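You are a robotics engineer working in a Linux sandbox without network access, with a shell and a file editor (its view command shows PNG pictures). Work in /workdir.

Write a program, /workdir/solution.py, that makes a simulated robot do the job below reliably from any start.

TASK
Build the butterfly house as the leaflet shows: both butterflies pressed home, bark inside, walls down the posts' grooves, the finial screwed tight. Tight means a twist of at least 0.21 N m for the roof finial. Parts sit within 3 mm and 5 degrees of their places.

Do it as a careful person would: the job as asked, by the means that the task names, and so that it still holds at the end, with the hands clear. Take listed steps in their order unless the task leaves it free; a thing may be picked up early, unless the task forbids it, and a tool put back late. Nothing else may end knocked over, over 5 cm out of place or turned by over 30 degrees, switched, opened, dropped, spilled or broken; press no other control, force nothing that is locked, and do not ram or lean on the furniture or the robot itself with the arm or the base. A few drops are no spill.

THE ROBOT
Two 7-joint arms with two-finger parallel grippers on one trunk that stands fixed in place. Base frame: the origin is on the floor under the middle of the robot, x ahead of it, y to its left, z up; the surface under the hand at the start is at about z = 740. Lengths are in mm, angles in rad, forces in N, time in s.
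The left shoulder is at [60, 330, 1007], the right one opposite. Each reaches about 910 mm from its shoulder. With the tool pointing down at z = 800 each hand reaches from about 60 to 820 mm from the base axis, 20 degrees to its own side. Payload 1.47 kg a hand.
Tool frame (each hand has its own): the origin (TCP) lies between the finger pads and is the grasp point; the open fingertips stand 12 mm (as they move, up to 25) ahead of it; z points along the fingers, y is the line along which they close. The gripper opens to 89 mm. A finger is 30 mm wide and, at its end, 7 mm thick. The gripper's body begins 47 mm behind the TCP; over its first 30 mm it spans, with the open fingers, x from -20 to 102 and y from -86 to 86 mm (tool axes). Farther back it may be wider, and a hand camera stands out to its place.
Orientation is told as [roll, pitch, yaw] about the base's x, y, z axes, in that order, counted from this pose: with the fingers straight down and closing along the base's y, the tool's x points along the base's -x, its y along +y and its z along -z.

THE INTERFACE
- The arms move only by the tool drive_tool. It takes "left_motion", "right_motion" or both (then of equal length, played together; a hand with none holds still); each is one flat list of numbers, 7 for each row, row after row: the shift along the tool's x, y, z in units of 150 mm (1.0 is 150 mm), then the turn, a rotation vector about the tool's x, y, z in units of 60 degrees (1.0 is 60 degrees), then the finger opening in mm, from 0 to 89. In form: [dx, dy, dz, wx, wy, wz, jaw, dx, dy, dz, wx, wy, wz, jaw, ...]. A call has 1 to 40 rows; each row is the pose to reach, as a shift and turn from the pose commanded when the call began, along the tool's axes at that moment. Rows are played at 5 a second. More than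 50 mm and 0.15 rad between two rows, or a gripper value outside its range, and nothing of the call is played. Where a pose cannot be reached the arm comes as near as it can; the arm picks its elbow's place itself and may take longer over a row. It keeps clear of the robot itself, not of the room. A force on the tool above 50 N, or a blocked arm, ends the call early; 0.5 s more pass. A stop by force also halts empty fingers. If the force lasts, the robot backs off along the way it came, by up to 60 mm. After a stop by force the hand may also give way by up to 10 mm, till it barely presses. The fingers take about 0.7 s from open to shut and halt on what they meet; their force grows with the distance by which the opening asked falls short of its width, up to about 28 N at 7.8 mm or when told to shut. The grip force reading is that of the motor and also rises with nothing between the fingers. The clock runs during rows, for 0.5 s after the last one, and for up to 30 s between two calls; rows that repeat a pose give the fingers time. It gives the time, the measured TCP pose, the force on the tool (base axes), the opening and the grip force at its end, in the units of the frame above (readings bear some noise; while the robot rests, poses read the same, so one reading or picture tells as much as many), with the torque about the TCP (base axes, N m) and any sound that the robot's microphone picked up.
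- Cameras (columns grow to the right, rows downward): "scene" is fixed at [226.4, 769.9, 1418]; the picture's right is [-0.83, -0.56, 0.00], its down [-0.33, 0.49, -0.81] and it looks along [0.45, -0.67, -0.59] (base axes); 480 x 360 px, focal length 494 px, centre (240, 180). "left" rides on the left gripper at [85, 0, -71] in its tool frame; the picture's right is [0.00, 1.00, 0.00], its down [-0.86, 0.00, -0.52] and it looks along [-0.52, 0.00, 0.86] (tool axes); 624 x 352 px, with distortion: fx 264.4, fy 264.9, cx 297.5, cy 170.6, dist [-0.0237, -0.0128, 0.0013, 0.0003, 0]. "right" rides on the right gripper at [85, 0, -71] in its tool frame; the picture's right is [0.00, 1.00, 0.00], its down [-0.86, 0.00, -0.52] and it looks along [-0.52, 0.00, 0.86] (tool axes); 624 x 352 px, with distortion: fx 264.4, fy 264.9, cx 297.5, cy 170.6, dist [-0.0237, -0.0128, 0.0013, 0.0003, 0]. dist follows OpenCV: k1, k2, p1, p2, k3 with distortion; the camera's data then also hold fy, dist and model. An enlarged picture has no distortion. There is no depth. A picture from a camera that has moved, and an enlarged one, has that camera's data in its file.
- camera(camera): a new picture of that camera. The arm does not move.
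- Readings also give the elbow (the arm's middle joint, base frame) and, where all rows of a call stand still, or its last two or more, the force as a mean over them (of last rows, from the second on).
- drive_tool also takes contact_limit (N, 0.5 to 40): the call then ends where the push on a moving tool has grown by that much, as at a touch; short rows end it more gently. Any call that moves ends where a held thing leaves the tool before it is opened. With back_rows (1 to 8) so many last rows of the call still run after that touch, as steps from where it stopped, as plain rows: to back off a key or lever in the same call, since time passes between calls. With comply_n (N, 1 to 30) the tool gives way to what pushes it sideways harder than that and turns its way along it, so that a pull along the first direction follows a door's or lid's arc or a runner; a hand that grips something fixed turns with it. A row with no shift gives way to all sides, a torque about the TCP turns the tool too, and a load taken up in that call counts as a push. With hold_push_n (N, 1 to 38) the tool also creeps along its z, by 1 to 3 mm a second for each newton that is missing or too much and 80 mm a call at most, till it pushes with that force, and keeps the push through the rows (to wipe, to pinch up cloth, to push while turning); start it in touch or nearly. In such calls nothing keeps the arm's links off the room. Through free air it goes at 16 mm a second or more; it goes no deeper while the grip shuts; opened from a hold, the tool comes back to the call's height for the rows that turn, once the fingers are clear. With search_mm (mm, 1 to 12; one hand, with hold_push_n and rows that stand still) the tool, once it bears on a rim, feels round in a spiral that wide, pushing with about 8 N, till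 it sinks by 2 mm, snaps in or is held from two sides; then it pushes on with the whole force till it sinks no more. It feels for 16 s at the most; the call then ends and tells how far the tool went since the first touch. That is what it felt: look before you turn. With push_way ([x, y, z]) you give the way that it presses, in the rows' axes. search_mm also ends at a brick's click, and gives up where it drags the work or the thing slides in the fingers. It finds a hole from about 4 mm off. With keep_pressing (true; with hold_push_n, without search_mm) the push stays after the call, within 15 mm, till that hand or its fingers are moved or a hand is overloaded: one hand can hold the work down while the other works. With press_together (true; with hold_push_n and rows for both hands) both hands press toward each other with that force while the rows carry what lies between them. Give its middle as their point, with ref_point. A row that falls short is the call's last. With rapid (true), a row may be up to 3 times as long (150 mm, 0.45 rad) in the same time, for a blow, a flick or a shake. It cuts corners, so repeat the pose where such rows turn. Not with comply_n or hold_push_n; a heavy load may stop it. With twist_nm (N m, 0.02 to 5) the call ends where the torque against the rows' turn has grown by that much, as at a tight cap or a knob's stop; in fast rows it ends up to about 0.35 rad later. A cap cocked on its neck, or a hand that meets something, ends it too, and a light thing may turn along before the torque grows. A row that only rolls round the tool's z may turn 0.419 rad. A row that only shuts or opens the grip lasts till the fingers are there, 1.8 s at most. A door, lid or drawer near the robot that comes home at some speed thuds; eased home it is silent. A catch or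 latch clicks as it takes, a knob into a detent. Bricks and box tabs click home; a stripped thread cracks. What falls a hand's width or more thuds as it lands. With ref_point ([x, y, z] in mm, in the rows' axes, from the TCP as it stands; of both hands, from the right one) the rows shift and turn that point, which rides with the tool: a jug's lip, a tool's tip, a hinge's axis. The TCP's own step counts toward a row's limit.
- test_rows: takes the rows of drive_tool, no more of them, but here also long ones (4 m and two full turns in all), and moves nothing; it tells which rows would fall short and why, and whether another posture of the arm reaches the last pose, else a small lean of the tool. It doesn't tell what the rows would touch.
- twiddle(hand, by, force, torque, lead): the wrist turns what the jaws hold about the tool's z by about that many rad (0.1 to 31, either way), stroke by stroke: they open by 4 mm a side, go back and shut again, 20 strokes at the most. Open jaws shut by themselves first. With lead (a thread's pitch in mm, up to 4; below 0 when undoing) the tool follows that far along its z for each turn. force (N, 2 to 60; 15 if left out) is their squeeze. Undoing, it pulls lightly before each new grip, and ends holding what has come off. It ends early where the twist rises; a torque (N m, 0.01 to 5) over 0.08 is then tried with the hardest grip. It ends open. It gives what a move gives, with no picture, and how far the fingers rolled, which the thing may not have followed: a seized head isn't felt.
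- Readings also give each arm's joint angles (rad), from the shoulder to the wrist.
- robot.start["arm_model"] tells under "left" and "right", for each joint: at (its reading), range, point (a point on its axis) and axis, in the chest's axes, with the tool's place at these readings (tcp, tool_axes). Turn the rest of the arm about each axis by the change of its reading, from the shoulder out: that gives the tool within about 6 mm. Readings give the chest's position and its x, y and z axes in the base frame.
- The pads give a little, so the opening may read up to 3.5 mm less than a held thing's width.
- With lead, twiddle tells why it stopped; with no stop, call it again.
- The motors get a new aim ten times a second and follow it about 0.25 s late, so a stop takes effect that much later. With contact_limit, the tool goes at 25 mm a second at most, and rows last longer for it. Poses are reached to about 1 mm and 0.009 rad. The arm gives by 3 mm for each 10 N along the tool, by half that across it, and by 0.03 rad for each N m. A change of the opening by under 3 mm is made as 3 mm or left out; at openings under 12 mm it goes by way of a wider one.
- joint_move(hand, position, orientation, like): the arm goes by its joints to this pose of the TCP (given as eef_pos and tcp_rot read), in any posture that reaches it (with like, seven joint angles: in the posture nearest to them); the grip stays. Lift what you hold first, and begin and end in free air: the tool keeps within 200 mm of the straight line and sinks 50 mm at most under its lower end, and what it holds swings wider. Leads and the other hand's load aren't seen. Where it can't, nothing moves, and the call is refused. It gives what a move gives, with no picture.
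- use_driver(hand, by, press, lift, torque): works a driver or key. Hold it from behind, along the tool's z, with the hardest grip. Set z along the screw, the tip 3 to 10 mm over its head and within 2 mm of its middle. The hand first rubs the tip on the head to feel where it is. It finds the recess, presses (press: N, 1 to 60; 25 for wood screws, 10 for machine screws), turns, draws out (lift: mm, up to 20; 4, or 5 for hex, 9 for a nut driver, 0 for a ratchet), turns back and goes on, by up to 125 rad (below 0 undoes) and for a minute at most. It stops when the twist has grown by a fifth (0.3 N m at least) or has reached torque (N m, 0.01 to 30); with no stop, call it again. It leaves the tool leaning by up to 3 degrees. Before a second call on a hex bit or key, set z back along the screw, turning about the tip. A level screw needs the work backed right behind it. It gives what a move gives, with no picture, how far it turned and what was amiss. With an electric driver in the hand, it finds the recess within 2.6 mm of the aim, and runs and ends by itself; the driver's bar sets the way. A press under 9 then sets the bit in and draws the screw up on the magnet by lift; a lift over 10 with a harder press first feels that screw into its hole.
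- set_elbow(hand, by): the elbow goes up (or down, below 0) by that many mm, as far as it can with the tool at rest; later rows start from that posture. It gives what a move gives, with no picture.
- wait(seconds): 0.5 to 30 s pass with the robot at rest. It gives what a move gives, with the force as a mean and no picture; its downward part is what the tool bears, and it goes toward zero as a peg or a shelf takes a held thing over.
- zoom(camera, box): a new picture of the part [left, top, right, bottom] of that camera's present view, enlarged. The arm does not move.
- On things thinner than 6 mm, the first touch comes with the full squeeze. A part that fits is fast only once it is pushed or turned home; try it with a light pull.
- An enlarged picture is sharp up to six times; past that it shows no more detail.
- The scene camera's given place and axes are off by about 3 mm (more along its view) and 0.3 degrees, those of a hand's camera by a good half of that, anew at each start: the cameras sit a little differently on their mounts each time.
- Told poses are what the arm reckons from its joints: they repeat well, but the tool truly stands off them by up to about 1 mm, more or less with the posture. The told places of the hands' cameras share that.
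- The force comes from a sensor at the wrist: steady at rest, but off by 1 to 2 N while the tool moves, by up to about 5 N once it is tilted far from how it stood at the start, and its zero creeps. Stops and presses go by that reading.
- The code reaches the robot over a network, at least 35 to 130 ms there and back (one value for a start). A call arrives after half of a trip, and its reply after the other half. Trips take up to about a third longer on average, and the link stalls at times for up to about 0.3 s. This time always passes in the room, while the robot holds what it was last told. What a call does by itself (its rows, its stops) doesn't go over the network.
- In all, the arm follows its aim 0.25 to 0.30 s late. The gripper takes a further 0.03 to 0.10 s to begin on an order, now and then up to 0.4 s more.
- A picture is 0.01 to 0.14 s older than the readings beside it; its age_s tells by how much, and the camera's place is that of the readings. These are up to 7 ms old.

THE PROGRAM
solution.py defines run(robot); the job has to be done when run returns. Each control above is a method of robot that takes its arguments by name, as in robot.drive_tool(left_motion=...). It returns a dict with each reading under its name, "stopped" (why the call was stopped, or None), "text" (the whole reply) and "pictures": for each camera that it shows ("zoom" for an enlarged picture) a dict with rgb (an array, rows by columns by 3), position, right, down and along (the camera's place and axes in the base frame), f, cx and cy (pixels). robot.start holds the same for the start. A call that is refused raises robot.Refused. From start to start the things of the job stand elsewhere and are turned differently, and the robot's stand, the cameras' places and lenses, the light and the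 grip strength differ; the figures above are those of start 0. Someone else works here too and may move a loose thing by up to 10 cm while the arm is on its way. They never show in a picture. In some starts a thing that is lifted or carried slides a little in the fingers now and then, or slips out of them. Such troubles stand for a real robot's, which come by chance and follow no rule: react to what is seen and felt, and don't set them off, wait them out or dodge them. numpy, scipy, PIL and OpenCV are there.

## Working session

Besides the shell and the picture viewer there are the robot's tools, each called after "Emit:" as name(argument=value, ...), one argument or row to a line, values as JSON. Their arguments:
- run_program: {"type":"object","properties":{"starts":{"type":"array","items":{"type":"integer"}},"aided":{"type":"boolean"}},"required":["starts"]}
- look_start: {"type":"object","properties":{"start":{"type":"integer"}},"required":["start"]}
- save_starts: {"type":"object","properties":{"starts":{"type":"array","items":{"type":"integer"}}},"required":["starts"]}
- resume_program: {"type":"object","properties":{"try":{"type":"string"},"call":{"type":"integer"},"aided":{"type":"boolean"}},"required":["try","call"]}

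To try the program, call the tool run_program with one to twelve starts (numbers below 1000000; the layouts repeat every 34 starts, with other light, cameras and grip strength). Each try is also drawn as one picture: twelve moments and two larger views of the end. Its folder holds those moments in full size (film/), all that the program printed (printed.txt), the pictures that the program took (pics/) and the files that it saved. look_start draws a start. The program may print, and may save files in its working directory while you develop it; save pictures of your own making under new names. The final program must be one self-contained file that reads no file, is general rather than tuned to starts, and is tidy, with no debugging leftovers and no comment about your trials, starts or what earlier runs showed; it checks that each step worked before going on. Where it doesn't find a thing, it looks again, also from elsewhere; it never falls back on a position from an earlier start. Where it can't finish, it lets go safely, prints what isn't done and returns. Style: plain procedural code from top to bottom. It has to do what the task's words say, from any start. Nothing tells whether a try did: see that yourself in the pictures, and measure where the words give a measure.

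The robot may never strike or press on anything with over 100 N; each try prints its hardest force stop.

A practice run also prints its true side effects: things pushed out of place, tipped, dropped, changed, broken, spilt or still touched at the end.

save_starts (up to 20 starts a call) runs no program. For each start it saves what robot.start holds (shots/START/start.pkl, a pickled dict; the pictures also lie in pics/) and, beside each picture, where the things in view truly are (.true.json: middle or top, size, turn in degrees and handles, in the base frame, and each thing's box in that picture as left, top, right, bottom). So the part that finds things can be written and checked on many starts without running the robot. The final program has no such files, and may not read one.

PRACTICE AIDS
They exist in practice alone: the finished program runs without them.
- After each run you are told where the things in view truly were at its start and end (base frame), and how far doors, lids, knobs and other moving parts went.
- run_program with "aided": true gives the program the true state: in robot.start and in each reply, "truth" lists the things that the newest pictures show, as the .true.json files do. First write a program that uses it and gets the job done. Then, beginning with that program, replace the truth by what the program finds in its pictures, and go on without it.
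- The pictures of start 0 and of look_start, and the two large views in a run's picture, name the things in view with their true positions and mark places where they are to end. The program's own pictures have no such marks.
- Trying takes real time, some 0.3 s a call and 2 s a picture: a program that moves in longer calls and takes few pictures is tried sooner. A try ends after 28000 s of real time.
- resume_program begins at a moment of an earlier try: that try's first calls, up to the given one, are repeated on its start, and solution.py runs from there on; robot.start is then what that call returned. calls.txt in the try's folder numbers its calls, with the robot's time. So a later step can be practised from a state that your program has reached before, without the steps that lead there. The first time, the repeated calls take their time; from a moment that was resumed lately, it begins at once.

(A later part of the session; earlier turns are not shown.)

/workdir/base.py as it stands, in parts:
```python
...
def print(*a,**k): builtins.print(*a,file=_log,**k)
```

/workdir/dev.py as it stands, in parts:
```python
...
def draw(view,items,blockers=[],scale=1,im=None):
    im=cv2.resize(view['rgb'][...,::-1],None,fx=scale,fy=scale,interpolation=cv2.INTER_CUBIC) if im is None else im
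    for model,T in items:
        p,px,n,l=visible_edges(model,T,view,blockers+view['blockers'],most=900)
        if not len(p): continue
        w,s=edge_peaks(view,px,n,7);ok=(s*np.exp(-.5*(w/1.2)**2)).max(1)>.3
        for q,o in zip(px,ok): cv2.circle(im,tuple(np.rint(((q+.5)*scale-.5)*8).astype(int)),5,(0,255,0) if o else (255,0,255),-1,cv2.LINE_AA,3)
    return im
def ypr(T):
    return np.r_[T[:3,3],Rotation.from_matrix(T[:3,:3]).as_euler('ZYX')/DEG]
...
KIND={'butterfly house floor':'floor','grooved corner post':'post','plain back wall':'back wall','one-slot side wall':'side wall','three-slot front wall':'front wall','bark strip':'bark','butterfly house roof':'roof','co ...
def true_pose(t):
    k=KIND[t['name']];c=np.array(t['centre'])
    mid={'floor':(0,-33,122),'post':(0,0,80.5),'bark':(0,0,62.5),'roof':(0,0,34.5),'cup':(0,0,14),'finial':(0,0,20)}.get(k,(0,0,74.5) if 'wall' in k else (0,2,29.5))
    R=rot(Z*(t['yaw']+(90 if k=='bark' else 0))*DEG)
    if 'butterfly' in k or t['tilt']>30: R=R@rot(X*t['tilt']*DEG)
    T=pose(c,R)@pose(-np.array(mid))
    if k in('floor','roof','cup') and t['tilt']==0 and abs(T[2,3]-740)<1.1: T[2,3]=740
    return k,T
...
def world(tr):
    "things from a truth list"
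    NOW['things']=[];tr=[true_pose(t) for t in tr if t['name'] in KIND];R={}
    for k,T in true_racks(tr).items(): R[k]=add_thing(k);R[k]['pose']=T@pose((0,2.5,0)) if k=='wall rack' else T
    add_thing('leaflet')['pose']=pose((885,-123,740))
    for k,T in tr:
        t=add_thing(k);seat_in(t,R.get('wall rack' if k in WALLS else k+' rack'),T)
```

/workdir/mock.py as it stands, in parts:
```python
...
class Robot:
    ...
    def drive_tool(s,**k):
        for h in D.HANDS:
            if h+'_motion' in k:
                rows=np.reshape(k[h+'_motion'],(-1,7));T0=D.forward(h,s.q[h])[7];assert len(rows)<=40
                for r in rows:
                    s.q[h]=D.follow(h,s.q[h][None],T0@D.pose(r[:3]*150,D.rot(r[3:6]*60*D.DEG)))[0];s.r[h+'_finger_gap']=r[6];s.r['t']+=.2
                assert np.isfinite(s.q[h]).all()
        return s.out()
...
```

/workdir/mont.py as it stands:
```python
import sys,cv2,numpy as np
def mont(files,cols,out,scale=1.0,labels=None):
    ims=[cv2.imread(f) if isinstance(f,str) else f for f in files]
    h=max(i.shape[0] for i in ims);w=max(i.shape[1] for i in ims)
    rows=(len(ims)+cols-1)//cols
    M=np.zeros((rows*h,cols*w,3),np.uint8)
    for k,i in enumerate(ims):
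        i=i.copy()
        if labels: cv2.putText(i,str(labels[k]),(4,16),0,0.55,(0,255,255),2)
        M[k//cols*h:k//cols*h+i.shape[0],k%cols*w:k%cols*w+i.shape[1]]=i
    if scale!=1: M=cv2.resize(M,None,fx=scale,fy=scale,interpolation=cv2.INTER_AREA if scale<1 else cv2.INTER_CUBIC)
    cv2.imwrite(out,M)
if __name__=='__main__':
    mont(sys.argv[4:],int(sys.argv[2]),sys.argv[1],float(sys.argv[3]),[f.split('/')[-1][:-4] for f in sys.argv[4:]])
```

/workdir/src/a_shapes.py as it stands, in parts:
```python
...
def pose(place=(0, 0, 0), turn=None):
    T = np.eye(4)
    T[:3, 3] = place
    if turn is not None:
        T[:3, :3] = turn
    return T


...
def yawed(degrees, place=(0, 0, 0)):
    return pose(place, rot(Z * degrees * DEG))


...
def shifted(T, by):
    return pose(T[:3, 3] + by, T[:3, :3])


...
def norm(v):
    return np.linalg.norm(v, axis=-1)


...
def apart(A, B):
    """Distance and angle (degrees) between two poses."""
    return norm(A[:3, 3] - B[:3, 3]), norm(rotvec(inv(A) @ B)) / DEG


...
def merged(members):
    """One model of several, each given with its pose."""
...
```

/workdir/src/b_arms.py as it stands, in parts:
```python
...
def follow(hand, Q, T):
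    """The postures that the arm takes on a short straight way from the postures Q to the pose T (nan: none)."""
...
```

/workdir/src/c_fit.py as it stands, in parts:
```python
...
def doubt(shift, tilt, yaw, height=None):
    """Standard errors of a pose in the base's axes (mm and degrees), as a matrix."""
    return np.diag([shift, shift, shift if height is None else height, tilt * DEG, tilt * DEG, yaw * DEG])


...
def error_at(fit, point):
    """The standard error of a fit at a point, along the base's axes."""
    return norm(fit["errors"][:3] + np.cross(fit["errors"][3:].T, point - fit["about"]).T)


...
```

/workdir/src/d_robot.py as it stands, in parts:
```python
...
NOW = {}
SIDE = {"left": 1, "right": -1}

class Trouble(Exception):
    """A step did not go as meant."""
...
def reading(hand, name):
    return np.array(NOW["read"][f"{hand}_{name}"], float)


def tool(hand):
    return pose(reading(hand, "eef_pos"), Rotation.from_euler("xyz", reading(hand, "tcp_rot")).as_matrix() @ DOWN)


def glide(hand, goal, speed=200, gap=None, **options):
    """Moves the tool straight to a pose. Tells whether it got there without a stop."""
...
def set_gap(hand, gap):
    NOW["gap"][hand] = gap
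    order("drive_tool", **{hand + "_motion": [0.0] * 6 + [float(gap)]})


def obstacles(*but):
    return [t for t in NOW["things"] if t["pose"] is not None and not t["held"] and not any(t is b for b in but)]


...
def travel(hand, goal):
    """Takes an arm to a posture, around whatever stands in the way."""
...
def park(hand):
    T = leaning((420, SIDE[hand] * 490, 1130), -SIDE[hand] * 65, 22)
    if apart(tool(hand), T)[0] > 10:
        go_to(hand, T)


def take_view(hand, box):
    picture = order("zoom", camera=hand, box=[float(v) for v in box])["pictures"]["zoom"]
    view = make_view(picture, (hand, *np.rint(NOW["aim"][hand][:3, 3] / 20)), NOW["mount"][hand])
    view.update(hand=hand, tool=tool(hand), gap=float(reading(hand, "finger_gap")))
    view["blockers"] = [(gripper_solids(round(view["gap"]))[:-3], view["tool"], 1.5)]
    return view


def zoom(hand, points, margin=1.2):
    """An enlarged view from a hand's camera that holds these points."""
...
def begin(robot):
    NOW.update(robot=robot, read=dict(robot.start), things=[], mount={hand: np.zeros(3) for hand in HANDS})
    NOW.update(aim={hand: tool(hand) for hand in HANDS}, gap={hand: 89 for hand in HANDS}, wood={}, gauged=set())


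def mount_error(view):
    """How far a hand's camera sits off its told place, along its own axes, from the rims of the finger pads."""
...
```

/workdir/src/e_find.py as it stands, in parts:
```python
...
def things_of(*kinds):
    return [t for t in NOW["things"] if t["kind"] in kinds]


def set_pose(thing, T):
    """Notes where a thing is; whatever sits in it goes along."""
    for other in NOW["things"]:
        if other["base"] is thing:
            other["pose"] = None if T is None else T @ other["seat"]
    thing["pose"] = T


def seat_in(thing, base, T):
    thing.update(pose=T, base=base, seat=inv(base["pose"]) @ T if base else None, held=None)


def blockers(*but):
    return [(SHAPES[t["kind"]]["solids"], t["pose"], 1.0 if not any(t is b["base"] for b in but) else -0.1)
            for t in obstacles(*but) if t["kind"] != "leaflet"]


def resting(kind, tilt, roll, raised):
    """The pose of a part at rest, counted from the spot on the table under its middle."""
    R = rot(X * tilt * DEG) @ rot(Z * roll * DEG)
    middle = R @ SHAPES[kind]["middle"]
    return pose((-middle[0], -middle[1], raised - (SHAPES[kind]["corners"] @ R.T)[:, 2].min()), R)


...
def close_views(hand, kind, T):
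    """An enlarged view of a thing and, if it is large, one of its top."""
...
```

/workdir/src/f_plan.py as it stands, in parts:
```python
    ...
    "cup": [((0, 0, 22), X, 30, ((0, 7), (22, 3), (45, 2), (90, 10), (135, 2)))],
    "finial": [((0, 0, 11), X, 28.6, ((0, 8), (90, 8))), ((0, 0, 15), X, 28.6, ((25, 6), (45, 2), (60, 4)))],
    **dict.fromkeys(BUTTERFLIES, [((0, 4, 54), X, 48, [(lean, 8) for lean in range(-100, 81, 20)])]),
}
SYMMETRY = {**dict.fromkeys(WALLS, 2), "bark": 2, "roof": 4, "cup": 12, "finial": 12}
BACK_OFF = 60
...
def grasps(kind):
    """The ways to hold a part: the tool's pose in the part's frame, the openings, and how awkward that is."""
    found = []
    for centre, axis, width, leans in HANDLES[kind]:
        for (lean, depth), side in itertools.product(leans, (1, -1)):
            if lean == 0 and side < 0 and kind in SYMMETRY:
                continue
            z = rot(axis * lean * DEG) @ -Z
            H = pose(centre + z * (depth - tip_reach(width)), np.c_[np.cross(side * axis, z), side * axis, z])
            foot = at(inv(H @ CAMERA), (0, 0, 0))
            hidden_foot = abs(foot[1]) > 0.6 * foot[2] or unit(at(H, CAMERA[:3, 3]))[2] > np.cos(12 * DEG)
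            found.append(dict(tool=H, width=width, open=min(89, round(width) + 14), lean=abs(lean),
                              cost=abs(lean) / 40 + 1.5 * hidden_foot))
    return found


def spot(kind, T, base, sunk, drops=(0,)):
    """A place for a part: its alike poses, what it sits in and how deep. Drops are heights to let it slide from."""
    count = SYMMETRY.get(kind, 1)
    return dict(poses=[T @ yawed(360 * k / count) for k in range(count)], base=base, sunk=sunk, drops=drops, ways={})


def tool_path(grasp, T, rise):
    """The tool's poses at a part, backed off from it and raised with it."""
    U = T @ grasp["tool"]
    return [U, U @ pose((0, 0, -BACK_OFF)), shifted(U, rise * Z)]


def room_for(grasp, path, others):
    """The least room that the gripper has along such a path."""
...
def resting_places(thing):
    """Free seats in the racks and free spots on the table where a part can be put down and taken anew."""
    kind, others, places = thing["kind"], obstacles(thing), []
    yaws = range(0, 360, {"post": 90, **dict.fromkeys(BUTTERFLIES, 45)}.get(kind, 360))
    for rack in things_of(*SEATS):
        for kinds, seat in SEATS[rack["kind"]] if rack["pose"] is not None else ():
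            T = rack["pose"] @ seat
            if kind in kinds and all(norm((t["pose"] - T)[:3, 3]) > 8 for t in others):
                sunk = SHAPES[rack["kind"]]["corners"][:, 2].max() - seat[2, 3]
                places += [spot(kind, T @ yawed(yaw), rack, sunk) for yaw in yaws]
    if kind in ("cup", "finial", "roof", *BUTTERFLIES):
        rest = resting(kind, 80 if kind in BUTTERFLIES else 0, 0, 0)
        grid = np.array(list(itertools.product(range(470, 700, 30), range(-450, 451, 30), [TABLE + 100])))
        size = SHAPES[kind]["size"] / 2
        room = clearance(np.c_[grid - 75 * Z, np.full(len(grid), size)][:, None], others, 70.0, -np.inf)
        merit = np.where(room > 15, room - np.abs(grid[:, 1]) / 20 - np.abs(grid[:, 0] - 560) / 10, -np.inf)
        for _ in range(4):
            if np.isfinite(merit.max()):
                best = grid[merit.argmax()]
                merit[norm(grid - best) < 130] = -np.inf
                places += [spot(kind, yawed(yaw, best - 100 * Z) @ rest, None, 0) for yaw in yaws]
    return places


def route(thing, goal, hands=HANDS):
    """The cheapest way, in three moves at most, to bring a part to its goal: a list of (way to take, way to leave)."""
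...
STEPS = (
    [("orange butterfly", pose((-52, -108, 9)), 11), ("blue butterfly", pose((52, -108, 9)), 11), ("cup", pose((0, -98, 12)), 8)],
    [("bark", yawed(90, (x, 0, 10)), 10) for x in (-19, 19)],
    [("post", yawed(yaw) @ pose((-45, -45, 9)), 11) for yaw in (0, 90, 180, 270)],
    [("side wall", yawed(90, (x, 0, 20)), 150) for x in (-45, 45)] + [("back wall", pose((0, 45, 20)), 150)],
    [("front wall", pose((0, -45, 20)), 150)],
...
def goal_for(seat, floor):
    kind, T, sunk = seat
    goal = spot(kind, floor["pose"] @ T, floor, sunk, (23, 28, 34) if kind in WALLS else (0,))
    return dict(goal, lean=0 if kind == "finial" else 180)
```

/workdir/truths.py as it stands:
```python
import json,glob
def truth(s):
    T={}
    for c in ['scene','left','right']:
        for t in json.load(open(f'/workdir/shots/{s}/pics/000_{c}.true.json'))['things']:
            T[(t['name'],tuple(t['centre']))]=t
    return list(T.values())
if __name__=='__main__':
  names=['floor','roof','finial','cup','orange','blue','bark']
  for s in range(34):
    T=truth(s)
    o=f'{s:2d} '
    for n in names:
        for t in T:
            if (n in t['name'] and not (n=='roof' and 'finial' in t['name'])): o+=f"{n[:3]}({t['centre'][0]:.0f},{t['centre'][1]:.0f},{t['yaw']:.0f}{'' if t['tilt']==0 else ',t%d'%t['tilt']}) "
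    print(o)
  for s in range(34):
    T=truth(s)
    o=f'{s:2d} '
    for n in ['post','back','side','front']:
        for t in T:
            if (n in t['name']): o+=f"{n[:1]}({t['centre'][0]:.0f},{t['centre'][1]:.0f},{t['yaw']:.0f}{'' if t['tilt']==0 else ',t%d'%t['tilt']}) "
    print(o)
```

```bash
cd /workdir && python3 - <<'EOF'
p='/workdir/src/f_plan.py';s=open(p).read()
s=s.replace('''    "finial": [((0, 0, 11), X, 28.6, ((0, 8), (90, 8))), ((0, 0, 15), X, 28.6, ((25, 6), (45, 2), (60, 4)))],
    **dict.fromkeys(BUTTERFLIES, [((0, 4, 54), X, 48, [(lean, 8) for lean in range(-100, 81, 20)])]),
}
SYMMETRY = {**dict.fromkeys(WALLS, 2), "bark": 2, "roof": 4, "cup": 12, "finial": 12}''','''    "finial": [((0, 0, 11), X, 28.6, ((0, 8), (70, 7), (90, 8), (110, 7), (130, 3))),
               ((0, 0, 15), X, 28.6, ((30, 5), (45, 2), (60, 4)))],
    **dict.fromkeys(BUTTERFLIES, [((0, 4, 54), X, 48, [(lean, 8) for lean in range(-100, 81, 20)]),
                                  ((0, 0, 33), X, 14, ((-90, 6), (90, 6), (-110, 5)))]),
}
SYMMETRY = {**dict.fromkeys(WALLS, 2), "bark": 2, "roof": 4, "cup": 12, "finial": 12}''')
s=s.replace('''    count = SYMMETRY.get(kind, 1)
    return dict(poses=[T @ yawed(360 * k / count) for k in range(count)], base=base, sunk=sunk, drops=drops, ways={})
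''','''    turns = np.arange(0, 360, 360 / SYMMETRY.get(kind, 1))
    if len(turns) > 4 and abs(T[2, 2]) < 0.8:
        turns = np.add.outer((0, 180), (0, -12, 12, -24, 24)).ravel() - np.arctan2(T[2, 0], T[2, 1]) / DEG
    return dict(poses=[T @ yawed(turn) for turn in turns], base=base, sunk=sunk, drops=drops, ways={})


def alike(kind, T, other):
    """Of the poses that are as good as T, the one nearest to another pose."""
    step = 360 / SYMMETRY.get(kind, 1) if SYMMETRY.get(kind, 1) <= 4 else 0.1
    R = (inv(T) @ other)[:2, :2]
    return T @ yawed(round(np.arctan2(R[1, 0] - R[0, 1], R.trace()) / DEG / step) * step)
''')
s=s.replace('''    if kind in ("cup", "finial", "roof", *BUTTERFLIES):
        rest = resting(kind, 80 if kind in BUTTERFLIES else 0, 0, 0)
''','''    if kind in ("cup", "finial", "roof", *BUTTERFLIES):
        rests = [] if kind in BUTTERFLIES else [resting(kind, 0, 0, 0)]
        if thing["pose"][2, 2] < 0.8:
            lying = yawed(0, (0, 0, 0)) @ resting(kind, *max(RESTS[kind], key=lambda r: resting(kind, *r)[2, :3] @ thing["pose"][2, :3]))
            rests += [yawed(yaw) @ lying for yaw in range(0, 360, 45)]
''').replace("lying = yawed(0, (0, 0, 0)) @ resting(","lying = resting(")
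s=s.replace('''                places += [spot(kind, yawed(yaw, best - 100 * Z) @ rest, None, 0) for yaw in yaws]''','''                places += [spot(kind, shifted(rest, best - 100 * Z), None, 0) for rest in rests]''')
s=s.replace('''    [("orange butterfly", pose((-52, -108, 9)), 11), ("blue butterfly", pose((52, -108, 9)), 11), ("cup", pose((0, -98, 12)), 8)],
''','''    [("cup", pose((0, -98, 12)), 8), ("orange butterfly", pose((-52, -108, 9)), 11), ("blue butterfly", pose((52, -108, 9)), 11)],
''')
s=s.replace("cost=abs(lean) / 40 + 1.5 * hidden_foot","cost=abs(lean) / 25 + 1.5 * hidden_foot")
open(p,'w').write(s)
EOF
cat > src/g_hands.py <<'EOF'


# ---------------------------------------------------------------- taking and leaving a part

def members(base):
    return [t for t in NOW["things"] if t["base"] is base]


def model_of(thing):
    """A thing's model, together with whatever sits in it."""
    parts = [(SHAPES[t["kind"]], t["seat"]) for t in members(thing)]
    return merged([(SHAPES[thing["kind"]], np.eye(4))] + parts) if parts else SHAPES[thing["kind"]]


def held_blockers(*but):
    return [(SHAPES[t["kind"]]["solids"], tool(t["held"]) @ t["grip"], 2.0)
            for t in NOW["things"] if t["held"] and not any(t is b for b in but)]


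def refit(thing, views, shift=2.0):
    """Fits a thing anew near its noted pose. Tells whether it is there."""
    model, known = model_of(thing), blockers(thing, *members(thing)) + held_blockers()
    tilt = 0.25 if thing["kind"] in ("floor", "roof", *SEATS) else 1.5 if thing["pose"][2, 2] > 0.9 else 3
    best = None
    for wider in (1, 3):
        errors = doubt(shift * wider, tilt, wider * min(5, 300 / model["size"]), 1.2)
        fit = fit_edges(model, thing["pose"], errors, views, known, searches=2)
        best = fit if best is None or fit["match"] > best["match"] + 0.03 else best
        if best["match"] > 0.75:
            break
    if best["match"] > 0.55:
        set_pose(thing, best["pose"])
        if thing["base"]:
            seat_in(thing, thing["base"], best["pose"])
    return best["match"] > 0.55


def refit_held(thing, views):
    """Fits the pose of a part in the fingers. Tells whether it is there."""
    U = tool(thing["held"])
    axes = np.kron(np.eye(2), U[:3, :3])
    best = None
    for wider in (1, 4):
        errors = axes @ np.diag([1.5 * wider, 1, 1.5 * wider, 0.7 * DEG, 2 * wider * DEG, 1.5 * DEG])
        fit = fit_edges(SHAPES[thing["kind"]], U @ thing["grip"], errors, views, [], at(U, (0, 0, 14)), 2)
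        best = fit if best is None or fit["match"] > best["match"] + 0.03 else best
        if best["match"] > 0.75:
            break
    if best["match"] > 0.45:
        thing["grip"] = inv(U) @ best["pose"]
    return best["match"] > 0.45


def steer(hand, goal, **options):
    """Moves the tool so that it will read this pose."""
    return glide(hand, goal @ inv(tool(hand)) @ NOW["aim"][hand], **options)


def holds(hand, width):
    return abs(float(reading(hand, "finger_gap")) - width) < 3.5


def take(thing, way):
    """Looks at a part from close by, grips it and lifts it. Tells whether it was still where the plan had it."""
    hand, grasp, kind = way["hand"], way["grasp"], thing["kind"]
    park(OTHER[hand])
    set_gap(hand, grasp["open"])
    travel(hand, way["postures"][1])
    if not refit(thing, close_views(hand, kind, thing["pose"])):
        lose(thing)
        return False
    T = alike(kind, thing["pose"], way["pose"])
    there, back, raised = path = tool_path(grasp, T, way["place"]["sunk"] + 20)
    if apart(back, tool(hand))[0] > 12 or room_for(grasp, path, obstacles(thing)) < -0.5:
        return False
    steer(hand, there @ pose((0, 0, -35)))
    if not glide(hand, there, contact_limit=5):
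        glide(hand, back)
        raise Trouble(f"the fingers met something on the way to the {kind}")
    set_gap(hand, 0)
    if not holds(hand, grasp["width"]):
        set_gap(hand, grasp["open"])
        glide(hand, back)
        raise Trouble(f"the fingers missed the {kind}")
    grip = inv(tool(hand)) @ T
    thing.update(held=hand, grip=grip, base=None)
    glide(hand, raised, speed=80)
    if not holds(hand, grasp["width"]):
        lose(thing)
        raise Trouble(f"the {kind} slipped out of the fingers")
    return True


def lose(thing):
    thing.update(held=None, base=None)
    set_pose(thing, None)


def seat_views(hand, thing, base, T):
    """Views of a held part, of its foot over the seat, and of what the seat is in."""
    now, corners = tool(hand) @ thing["grip"], SHAPES[thing["kind"]]["corners"]
    foot = at(now, corners[corners[:, 2] < 15])
    views = [zoom(hand, at(now, corners), 1.15), zoom(hand, np.r_[foot, foot - 35 * Z], 1.5)]
    if base:
        ground = SHAPES[base["kind"]]["corners"]
        views.insert(0, zoom(hand, at(base["pose"], ground[ground[:, 2] < 25]), 1.1))
    return views


def line_up(thing, way, seat):
    """Brings a held part right over its seat, by sight. Returns the seat's pose."""
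    hand, place, base = way["hand"], way["place"], way["place"]["base"]
    for _ in range(3):
        T = base["pose"] @ seat if base else seat
        views = seat_views(hand, thing, base, T)
        refit_held(thing, views[-2:])
        if base and not refit(base, views):
            raise Trouble(f"the {base['kind']} is not where it was")
        T = alike(thing["kind"], base["pose"] @ seat if base else seat, tool(hand) @ thing["grip"])
        hover = shifted(T, (place["sunk"] + 12) * Z)
        off = apart(hover, tool(hand) @ thing["grip"])
        steer(hand, hover @ inv(thing["grip"]), speed=60)
        if off[0] < 3 and off[1] < 2:
            break
    return T
EOF
sed -i 's/^SIDE = {"left": 1, "right": -1}$/SIDE = {"left": 1, "right": -1}\nOTHER = {"left": "right", "right": "left"}/' src/d_robot.py
cat >> dev.py <<'EOF'
LOGF=[None]
def log(*a):
    if LOGF[0] is None: LOGF[0]=open('log.txt','w')
    print('%6.1f'%NOW['read']['t'],*a,file=LOGF[0],flush=True)
def start_no(): return int(os.path.basename(os.getcwd()).split('start')[1]) if 'start' in os.getcwd() else int(os.environ.get('START',0))
def status(h):
    r=NOW['read'];return f"{h[0]} at {ypr(tool(h))[:3].round(1)} gap {r[h+'_finger_gap']} f {r[h+'_ft_force']} m {r[h+'_moment']}"
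STD=('t','text','pictures','truth','stopped','chest position','chest axes')
TRUTH={};COUNT=[0]
def spy(pictures=True):
    "log calls and fits; save overlays"
    g=globals();_order=g['order'];_fit=g['fit_edges']
    def order(control,**a):
        r=_order(control,**a);COUNT[0]+=1
        if r.get('truth'): TRUTH['now']=r['truth']
        if control!='zoom':
            h=a.get('hand') or ('left' if 'left_motion' in a else 'right')
            ex={k:v for k,v in r.items() if k not in STD and not k.startswith(('left_','right_'))}
            log('#%d'%COUNT[0],control[:5],{k:v for k,v in a.items() if 'motion' not in k and k not in('hand','position','orientation','like')} or '',status(h),r.get('stopped') or '',ex or '')
        return r
    def fit_edges(model,T0,errors,views,blockers,about=None,searches=1):
        f=_fit(model,T0,errors,views,blockers,about,searches);who=sys._getframe(1);name=who.f_code.co_name
        if name in('refit','refit_held','check'):
            th=who.f_locals['thing'];k=th['kind'];tr=[true_pose(t) for t in TRUTH.get('now',[]) if KIND.get(t['name'])==k];d=''
            if tr:
                m=SHAPES[k]['middle'];U=min((T for _,T in tr),key=lambda U:norm(at(U,m)-at(f['pose'],m)));d='vs truth %s'%(at(f['pose'],m)-at(U,m)).round(1)
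            n=COUNT[0];log('   FIT',name,k,'m%.2f'%f['match'],'len%d'%f['length'],'moved %.1f mm %.1f deg'%apart(T0,f['pose']),ypr(f['pose']).round(1),'err',error_at(f,f['pose'][:3,3]).round(2),d)
            if pictures:
                os.makedirs('fits',exist_ok=True)
                cv2.imwrite(f'fits/{n:04d}_{name}_{k.replace(" ","")}.jpg',np.vstack([draw(v,[(model,f['pose'])],blockers) for v in views]),[1,85])
        return f
    g['order']=order;g['fit_edges']=fit_edges
def gauge():
    for h in HANDS:
        set_gap(h,89);e=mount_error(take_view(h,(130,200,470,352)));log('mount',h,e)
        if e is not None: NOW['mount'][h]=e
EOF
cat > solution.py <<'EOF'
import sys; sys.path.insert(0,'/workdir')
import dev
from dev import *
from truths import truth
def hover_at(thing,way):
    hand=way['hand'];base=way['place']['base']
    U=shifted(way['pose'],(way['place']['sunk']+20)*Z)@inv(thing['grip'])
    travel(hand,follow(hand,way['postures'][2:],U)[0])
    return line_up(thing,way,inv(base['pose'])@way['pose'] if base else way['pose'])
def release(thing,way,T):
    hand=way['hand'];set_gap(hand,way['grasp']['open']);seat_in(thing,way['place']['base'],T)
    glide(hand,tool(hand)@pose((0,0,-60)),speed=100)
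    refit(thing,close_views(hand,thing['kind'],T))
def run(robot):
    begin(robot);spy();world(truth(start_no()%34));gauge();fl=things_of('floor')[0]
    for step in STEPS[:-1]:
        for seat in step:
            thing,r=next((t,r) for t in things_of(seat[0]) if not t['done'] for r in [route(t,goal_for(seat,fl))] if r)
            for n in range(6):
                a,b=r[0];log('MOVE',seat[0],[(a['hand'],a['grasp']['lean'],a['grasp']['width'],b['place']['base'] and b['place']['base']['kind']) for a,b in r]);hand=a['hand']
                if take(thing,a):
                    T=hover_at(thing,b)
                    steer(hand,shifted(T,(b['drop'] or -1.5)*Z)@inv(thing['grip']),contact_limit=6)
                    log('LEFT',((tool(hand)@thing['grip'])-T)[:3,3].round(1))
                    if 'butterfly' in seat[0] and len(r)==1:
                        for f in (10,20,30):
                            dev.order('drive_tool',**{hand+'_motion':[0.]*7*10},hold_push_n=f,push_way=(-tool(hand)[2,:3]).tolist());NOW['aim'][hand]=tool(hand)
                            log('LEFT',f,((tool(hand)@thing['grip'])-T)[:3,3].round(1))
                    release(thing,b,T);log('SEAT',ypr(inv(fl['pose'])@thing['pose']).round(1))
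                    if len(r)==1: break
                r=route(thing,goal_for(seat,fl))
            thing['done']=True
EOF
python3 - <<'EOF'
import re
s=open('/workdir/mock.py').read()
s=s.replace("s.r[h+'_finger_gap']=r[6];","s.r[h+'_finger_gap']=r[6] or D.NOW.get('w',0);")
open('/workdir/mock.py','w').write(s)
EOF
cat > smoke.py <<'EOF'
"runs solution.py against the kinematic stand-in with fits that always agree"
import dev,mock,os,sys,runpy,numpy as np
dev.fit_edges=lambda m,T0,e,v,b,about=None,searches=1: dict(pose=T0,match=.9,errors=e,about=T0[:3,3],length=999)
dev.holds=lambda h,w: dev.NOW['gap'][h]==0
dev.draw=lambda *a,**k: np.zeros((4,4,3),np.uint8)
os.chdir('/workdir/tmp')
for n in sys.argv[1:] or ['0']:
    os.environ['START']=n;runpy.run_path('/workdir/solution.py')['run'](mock.Robot(int(n)))
EOF
OMP_NUM_THREADS=1 python3 smoke.py 0; grep -c . tmp/log.txt; grep MOVE tmp/log.txt; tail -2 tmp/log.txt
```

```text
394
   0.4 MOVE cup [('left', 0, 30, 'floor')]
  18.7 MOVE orange butterfly [('right', 60, 48, 'bark rack'), ('left', 0, 48, 'floor')]
  29.2 MOVE orange butterfly [('left', 0, 48, 'floor')]
  48.6 MOVE blue butterfly [('right', 20, 48, 'floor')]
  78.3 MOVE bark [('right', 35, 40, 'floor')]
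  90.8 MOVE bark [('left', 35, 40, 'floor')]
 100.9 MOVE post [('left', 0, 20, 'floor')]
 110.6 MOVE post [('left', 0, 20, 'floor')]
 124.6 MOVE post [('left', 0, 20, 'floor')]
 140.1 MOVE post [('left', 0, 20, 'floor')]
 151.7 MOVE side wall [('left', 0, 80, 'floor')]
 162.3 MOVE side wall [('left', 20, 80, 'floor')]
 170.9 MOVE back wall [('left', 20, 80, 'floor')]
 180.0 MOVE front wall [('left', 0, 80, 'floor')]
 189.5 MOVE roof [('right', 20, 32, 'floor')]
 198.5    FIT refit roof m0.90 len999 moved 0.0 mm 0.0 deg [540.1  76.1 904.   25.    0.    0. ] err [2.  2.  1.2] 
 198.5 SEAT [  0.   0. 164. -90.   0.   0.]
```

Emit:
run_program(
  starts=[0],
  aided=true,
)

```text
start 0: the program crashed; ended at 64 s after 59 calls; force stops 0; side effects: none; picture: runs/012_start0/film.png
truly, at the start (base frame, mm): butterfly house floor middle [570.0, 90.0, 862.0], turned 115.0 degrees; grooved corner post middle [531.0, 421.0, 829.0], turned 94.0 degrees; grooved corner post middle [534.0, 371.0, 829.0], turned 94.0 degrees; grooved corner post middle [538.0, 321.0, 829.0], turned -176.0 degrees; grooved corner post middle [541.0, 271.0, 829.0], turned -176.0 degrees; plain back wall middle [828.0, 392.0, 821.0], turned -112.0 degrees; one-slot side wall middle [735.0, 429.0, 821.0], turned -112.0 degrees; one-slot side wall middle [790.0, 295.0, 821.0], turned -112.0 degrees; three-slot front wall middle [697.0, 332.0, 821.0], turned -112.0 degrees; bark strip middle [510.0, -65.0, 810.0], turned -90.0 degrees; bark strip middle [510.0, -115.0, 810.0], turned -90.0 degrees; butterfly house roof middle [773.0, -149.0, 774.0], turned -22.0 degrees; copper nectar cup middle [440.0, -141.0, 754.0], turned 152.0 degrees; roof finial middle [436.0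, -60.0, 754.0], turned -103.0 degrees; orange stem butterfly middle [624.0, -358.0, 752.0], turned -104.0 degrees; blue stem butterfly middle [510.0, -359.0, 752.0], turned -152.0 degrees
truly, at the end (base frame, mm): butterfly house floor middle [570.0, 90.0, 862.0], turned 115.0 degrees; grooved corner post middle [531.0, 421.0, 829.0], turned 94.0 degrees; grooved corner post middle [534.0, 371.0, 829.0], turned 94.0 degrees; grooved corner post middle [538.0, 321.0, 829.0], turned -176.0 degrees; grooved corner post middle [541.0, 271.0, 829.0], turned -176.0 degrees; plain back wall middle [828.0, 392.0, 821.0], turned -112.0 degrees; one-slot side wall middle [735.0, 429.0, 821.0], turned -112.0 degrees; one-slot side wall middle [790.0, 295.0, 821.0], turned -112.0 degrees; three-slot front wall middle [697.0, 332.0, 821.0], turned -112.0 degrees; bark strip middle [510.0, -65.0, 810.0], turned -90.0 degrees; bark strip middle [510.0, -115.0, 810.0], turned -90.0 degrees; butterfly house roof middle [773.0, -149.0, 774.0], turned -22.0 degrees; copper nectar cup middle [628.0, 116.0, 767.0], turned -68.0 degrees; roof finial middle [436.0, -60.0, 754.0], turned -103.0 degrees; orange stem butterfly middle [565.0, -165.0, 762.0], turned 52.0 degrees; blue stem butterfly middle [510.0, -359.0, 752.0], turned -152.0 degrees
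Traceback (most recent call last):
  File "solution.py", line 31, in run
    r=route(thing,goal_for(seat,fl))
  File "/workdir/src/f_plan.py", line 126, in route
    here = spot(thing["kind"], thing["pose"], thing["base"], 15)
  File "/workdir/src/f_plan.py", line 47, in spot
    return dict(poses=[T @ yawed(turn) for turn in turns], base=base, sunk=sunk, drops=drops, ways={})
                       ~~^~~~~~~~~~~~~
ValueError: matmul: Input operand 0 does not have enough dimensions (has 0, gufunc core with signature (n?,k),(k,m?)->(n?,m?) requires 1)
```

```bash
cd /workdir/runs/012_start0 && cut -c1-220 log.txt; ls fits
```

```text
   0.8 #1 drive  l at [ 466.6  261.5 1001.6] gap 88.8 f [-0.1, 0.1, 0.0] m [0.0, -0.01, 0.0]  {"left joints allow a turn about the tool's z of": [1.047, -5.934]}
   0.8 mount left [ 0.72 -0.66  0.05]
   1.6 #3 drive  r at [ 427.2 -178.5 1052.7] gap 88.8 f [0.0, 0.0, 0.0] m [0.01, 0.0, 0.0]  {"right joints allow a turn about the tool's z of": [5.76, -1.396]}
   1.6 mount right [ 0.87 -0.2   2.21]
   1.6 MOVE cup [('left', 0, 30, 'floor')]
   4.4 #5 joint  r at [ 444.8 -290.  1084.6] gap 88.8 f [0.1, 0.1, 0.4] m [-0.01, 0.0, 0.02]  
   6.6 #6 joint  r at [ 440.1 -392.  1108.6] gap 88.8 f [0.3, -0.2, -0.1] m [0.04, 0.06, 0.02]  
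   8.9 #7 joint  r at [ 419.7 -490.8 1129.9] gap 88.8 f [0.0, -0.5, -0.4] m [0.09, 0.01, 0.03]  
  10.0 #8 drive  l at [ 466.7  261.3 1001.6] gap 44.6 f [0.0, 0.0, -0.1] m [-0.01, 0.01, 0.0]  {"left joints allow a turn about the tool's z of": [1.047, -5.934]}
  12.6 #9 joint  l at [ 385.3 -130.   932.1] gap 44.6 f [0.0, -0.2, -0.1] m [0.04, 0.01, 0.0]  
  13.7 #10 joint  l at [ 440.4 -141.3  839.8] gap 44.6 f [0.1, -0.6, -0.2] m [0.08, 0.01, 0.02]  
  13.7    FIT refit cup m0.69 len1473 moved 1.4 mm 1.1 deg [ 441.2 -140.4  739.5  151.2    0.8   -0.2] err [0.09 0.13 0.19] vs truth [ 1.   0.6 -0.5]
  13.7    FIT refit cup m0.69 len1472 moved 1.4 mm 1.4 deg [ 441.2 -140.4  739.5  150.8    0.8   -0.2] err [0.09 0.13 0.19] vs truth [ 1.   0.6 -0.5]
  14.9 #12 drive  l at [ 438.9 -139.9  814.5] gap 44.6 f [-0.1, -0.2, -0.1] m [0.04, -0.01, -0.01]  {"left joints allow a turn about the tool's z of": [2.443, -4.712]}
  16.9 #13 drive {'contact_limit': 5} l at [ 440.7 -139.4  779.6] gap 44.6 f [0.1, -0.2, 0.2] m [0.03, 0.01, 0.0]  {"left joints allow a turn about the tool's z of": [2.443, -4.712]}
  17.9 #14 drive  l at [ 440.8 -139.7  780.1] gap 30.0 f [-0.2, -0.3, 0.5] m [0.01, -0.02, 0.0]  {"left joints allow a turn about the tool's z of": [2.443, -4.712]}
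  19.1 #15 drive  l at [ 440.2 -139.7  814.7] gap 30.0 f [0.1, -0.3, -0.1] m [0.05, 0.01, 0.0]  {"left joints allow a turn about the tool's z of": [2.443, -4.712]}
  20.3 #16 joint  l at [ 447.  -175.4  879. ] gap 30.0 f [0.0, -0.1, -0.1] m [0.01, 0.01, 0.0]  
  21.3 #17 joint  l at [ 453.2 -154.4  978.1] gap 30.0 f [0.0, -0.4, -0.4] m [0.05, 0.0, 0.0]  
  23.1 #18 joint  l at [573.5 -28.3 962.9] gap 30.0 f [-0.2, -0.2, -0.3] m [0.03, -0.02, 0.0]  
  25.0 #19 joint  l at [654.3 127.6 952.2] gap 30.0 f [0.2, 0.0, -0.2] m [-0.01, 0.02, -0.01]  
  26.1 #20 joint  l at [629.1 117.4 821.2] gap 30.0 f [-0.1, 0.0, 0.0] m [0.0, -0.02, 0.0]  
  26.1    FIT refit_held cup m0.63 len2094 moved 2.6 mm 2.1 deg [627.4 116.4 779.7 -65.2  -1.3  -1.9] err [0.09 0.07 0.11] vs truth [-1.3 -1.1 -1.3]
  26.1    FIT refit_held cup m0.62 len2111 moved 2.8 mm 1.9 deg [627.1 116.9 779.6 -65.2  -0.3  -1.9] err [0.1  0.05 0.11] vs truth [-1.5 -0.9 -1.4]
  26.1    FIT refit floor m0.92 len2622 moved 0.9 mm 0.2 deg [540.6  75.4 740.  114.9   0.2   0. ] err [0.07 0.09 0.12] vs truth [ 0.4 -0.3 -0. ]
  27.4 #24 drive  l at [629.5 115.5 813.1] gap 30.0 f [-0.1, -0.7, -0.5] m [0.08, -0.01, 0.0]  {"left joints allow a turn about the tool's z of": [4.363, -2.793]}
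  27.4    FIT refit_held cup m0.56 len2139 moved 1.3 mm 0.5 deg [629.7 116.7 772.1 -65.1   0.4   0.4] err [0.1  0.07 0.11] vs truth [-1.4 -1.4 -0.9]
  27.4    FIT refit_held cup m0.56 len2135 moved 1.3 mm 0.5 deg [629.7 116.7 772.1 -65.    0.4   0.4] err [0.1  0.07 0.11] vs truth [-1.4 -1.4 -0.9]
  27.4    FIT refit floor m0.91 len2938 moved 1.0 mm 0.0 deg [541.3  76.  740.2 114.9   0.2   0. ] err [0.08 0.09 0.12] vs truth [1.1 0.4 0.2]
  28.6 #28 drive  l at [630.6 116.9 813.4] gap 30.0 f [-0.1, -0.3, -0.5] m [0.04, -0.01, 0.01]  {"left joints allow a turn about the tool's z of": [4.363, -2.793]}
  30.2 #29 drive {'contact_limit': 6} l at [630.5 116.9 799.2] gap 30.0 f [0.6, -0.7, -0.2] m [0.07, 0.07, 0.01] stopped in row 1 (left hand): the force on the tool changed by as much as was asked; the commanded pose now
  30.2 LEFT [0.4 0.2 6.1]
  31.2 #30 drive  l at [630.3 117.  799.2] gap 43.9 f [0.0, -0.2, 0.1] m [0.04, 0.0, 0.01]  {"left joints allow a turn about the tool's z of": [4.363, -2.793]}
  32.6 #31 drive  l at [628.3 115.6 860.2] gap 43.9 f [0.1, -0.2, 0.0] m [0.02, 0.02, -0.01]  {"left joints allow a turn about the tool's z of": [4.363, -2.793]}
  32.6    FIT refit cup m0.27 len1202 moved 1.4 mm 2.6 deg [630.3 116.1 752.7 -66.9  -2.1   0.1] err [0.45 0.23 0.5 ] vs truth [ 2.   0.5 -0.3]
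  32.6    FIT refit cup m0.27 len1198 moved 1.2 mm 3.3 deg [630.2 116.2 752.3 -67.9  -1.5   1.1] err [0.42 0.24 0.47] vs truth [ 1.8  0.4 -0.7]
  32.6 SEAT [  0. -98.  12. 180.   0.   0.]
  32.6 MOVE orange butterfly [('right', 60, 48, 'bark rack'), ('left', 0, 48, 'floor')]
  36.3 #33 joint  l at [ 420.3  489.6 1129.2] gap 43.9 f [-0.1, -0.1, 0.1] m [0.02, 0.0, 0.01]  
  37.5 #34 drive  r at [ 419.7 -490.1 1129.9] gap 62.0 f [0.1, -0.4, -0.6] m [0.08, 0.02, 0.03]  {"right joints allow a turn about the tool's z of": [1.571, -5.76]}
  39.6 #35 joint  r at [ 575.5 -345.7  828.6] gap 62.0 f [-0.3, 0.1, -0.9] m [-0.03, -0.09, 0.02]  
  39.6    FIT refit orange butterfly m0.76 len1836 moved 3.0 mm 0.3 deg [ 651.3 -362.1  744.1 -103.9    0.2   80.2] err [0.05 0.06 0.29] vs truth [-0.6  2.8 -0.9]
  40.7 #37 drive  r at [ 583.6 -345.9  803.9] gap 62.0 f [-0.1, -0.4, -0.9] m [0.03, -0.05, 0.04]  {"right joints allow a turn about the tool's z of": [3.665, -4.189]}
  42.7 #38 drive {'contact_limit': 5} r at [ 595.2 -348.1  771.8] gap 62.0 f [-0.1, -0.1, -0.7] m [-0.01, -0.04, 0.01]  {"right joints allow a turn about the tool's z of": [3.665, -4.189]}
  44.4 #39 drive  r at [ 595.3 -348.1  772.1] gap 47.5 f [-0.3, -0.1, 1.9] m [-0.06, -0.03, 0.01]  {"right joints allow a turn about the tool's z of": [3.665, -4.189]}
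  45.6 #40 drive  r at [ 594.7 -348.4  805.8] gap 47.5 f [-0.2, -0.3, -0.8] m [0.02, -0.05, 0.02]  {"right joints allow a turn about the tool's z of": [3.665, -4.189]}
  48.5 #41 joint  r at [ 477.4 -194.1 1043.5] gap 47.5 f [-0.7, -0.6, -0.3] m [0.08, -0.01, -0.15]  
  49.7 #42 joint  r at [ 523.1 -185.9  838.9] gap 47.5 f [-0.8, -0.2, -0.9] m [0.1, 0.05, -0.11]  
  49.7    FIT refit_held orange butterfly m0.74 len2424 moved 1.2 mm 1.3 deg [ 510.7 -173.3  776.1 -135.3   -1.1    0.3] err [0.1  0.11 0.03] vs truth [ 0.4  1.8 -0.4]
  49.7    FIT refit_held orange butterfly m0.74 len2424 moved 1.2 mm 1.3 deg [ 510.7 -173.3  776.1 -135.3   -1.1    0.3] err [0.11 0.11 0.03] vs truth [ 0.4  1.8 -0.4]
  49.7    FIT refit bark rack m0.83 len5827 moved 3.5 mm 0.2 deg [ 509.2 -152.9  741.5  -89.8   -0.     0.1] err [0.07 0.07 0.04] 
  51.0 #46 drive  r at [ 521.1 -184.8  835.2] gap 47.5 f [-0.8, -0.5, -0.3] m [0.08, -0.02, -0.13]  {"right joints allow a turn about the tool's z of": [2.618, -4.712]}
  51.0    FIT refit_held orange butterfly m0.75 len2382 moved 0.6 mm 0.0 deg [ 509.7 -171.4  772.3 -134.7    0.     0.1] err [0.11 0.11 0.03] vs truth [ 1.1  2.2 -0.2]
  51.0    FIT refit_held orange butterfly m0.75 len2382 moved 0.6 mm 0.0 deg [ 509.7 -171.4  772.3 -134.7    0.     0.1] err [0.11 0.11 0.03] vs truth [ 1.1  2.2 -0.2]
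  51.0    FIT refit bark rack m0.86 len5975 moved 0.4 mm 0.3 deg [ 509.4 -152.6  741.5  -90.     0.1   -0. ] err [0.06 0.05 0.03] 
  52.2 #50 drive  r at [ 520.4 -184.1  833.9] gap 47.5 f [-0.8, -0.6, -0.3] m [0.08, -0.01, -0.15]  {"right joints allow a turn about the tool's z of": [2.618, -4.712]}
  53.8 #51 drive {'contact_limit': 6} r at [ 521.3 -184.7  821.3] gap 47.5 f [-0.7, -1.0, 0.5] m [0.04, -0.01, -0.12] stopped in row 1 (right hand): the force on the tool changed by as much as was asked; the commanded po
  53.8 LEFT [ 0.6 -0.6  9.9]
  54.8 #52 drive  r at [ 520.9 -183.6  821.1] gap 62.0 f [-0.5, -0.6, -0.2] m [0.08, 0.01, -0.12]  {"right joints allow a turn about the tool's z of": [2.618, -4.538]}
  56.1 #53 drive  r at [ 556.  -221.   851.3] gap 62.0 f [-0.7, -0.5, 0.0] m [0.04, -0.02, -0.13]  {"right joints allow a turn about the tool's z of": [2.618, -4.538]}
  56.1    FIT refit orange butterfly m0.23 len1688 moved 3.3 mm 1.8 deg [ 512.7 -170.   748.2 -135.2    1.7    0.6] err [0.47 0.43 0.1 ] vs truth [-51.8  -6.8  15.8]
  56.1    FIT refit orange butterfly m0.27 len1657 moved 10.9 mm 6.7 deg [ 518.7 -165.1  747.  -141.7    0.5   -0.2] err [0.59 0.7  0.11] vs truth [-45.3  -2.   14.6]
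  56.1 SEAT [-210.2  132.9    7.4  110.1    0.2   -0.3]
  56.1 MOVE orange butterfly [('left', 0, 48, 'floor')]
  58.6 #55 joint  r at [ 419.4 -490.  1130.1] gap 62.0 f [0.2, -0.5, -0.6] m [0.1, 0.04, 0.03]  
  60.3 #56 drive  l at [ 420.4  490.1 1129.9] gap 62.0 f [0.0, -0.3, 0.2] m [0.06, 0.02, 0.01]  {"left joints allow a turn about the tool's z of": [5.76, -1.571]}
  62.6 #57 joint  l at [ 511.5 -176.4  931.4] gap 62.0 f [-0.2, -0.4, 0.1] m [0.04, -0.03, 0.0]  
  63.6 #58 joint  l at [ 512.7 -173.5  877.2] gap 62.0 f [0.0, -0.3, -0.3] m [0.04, 0.02, 0.0]  
  63.6    FIT refit orange butterfly m0.08 len2463 moved 2.8 mm 1.4 deg [ 509.6 -167.9  747.8 -135.5    0.8   -1.1] err [0.34 0.31 0.42] vs truth [-54.   -5.   15.3]
  63.6    FIT refit orange butterfly m0.09 len2626 moved 1.6 mm 1.5 deg [ 508.6 -169.2  748.7 -136.    -0.7   -1. ] err [0.25 0.23 0.4 ] vs truth [-54.5  -5.8  16.2]
0011_refit_cup.jpg
0023_refit_floor.jpg
0023_refit_held_cup.jpg
0027_refit_floor.jpg
0027_refit_held_cup.jpg
0032_refit_cup.jpg
0036_refit_orangebutterfly.jpg
0045_refit_barkrack.jpg
0045_refit_held_orangebutterfly.jpg
0049_refit_barkrack.jpg
0049_refit_held_orangebutterfly.jpg
0054_refit_orangebutterfly.jpg
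0059_refit_orangebutterfly.jpg
```

```bash
cd /workdir && python3 -c "
from mont import mont
d='runs/012_start0/fits/'
import cv2,numpy as np
ims=[]
for f in ['0011_refit_cup','0027_refit_held_cup','0032_refit_cup','0036_refit_orangebutterfly','0049_refit_held_orangebutterfly']:
    im=cv2.imread(d+f+'.jpg');ims.append(im[-350:])
ims.append(cv2.imread(d+'0049_refit_barkrack.jpg')[:350])
cv2.imwrite('tmp/a.png',np.vstack([np.hstack(ims[i:i+2]) for i in (0,2,4)]))
"; grep "#29" runs/012_start0/log.txt; ls runs/012_start0/pics | head -30
```

```text
  30.2 #29 drive {'contact_limit': 6} l at [630.5 116.9 799.2] gap 30.0 f [0.6, -0.7, -0.2] m [0.07, 0.07, 0.01] stopped in row 1 (left hand): the force on the tool changed by as much as was asked; the commanded pose now lies on the row's line, as far along as the tool got {"left joints allow a turn about the tool's z of": [4.363, -2.793], 'stopped in row 1 (left hand)': "the force on the tool changed by as much as was asked; the commanded pose now lies on the row's line, as far along as the tool got"}
000_left.json
000_left.png
000_right.json
000_right.png
000_scene.json
000_scene.png
002_zoom.json
002_zoom.png
004_zoom.json
004_zoom.png
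013_zoom.json
013_zoom.png
025_zoom.json
025_zoom.png
026_zoom.json
026_zoom.png
027_zoom.json
027_zoom.png
029_zoom.json
029_zoom.png
030_zoom.json
030_zoom.png
031_zoom.json
031_zoom.png
037_zoom.json
037_zoom.png
042_zoom.json
042_zoom.png
051_zoom.json
051_zoom.png
```

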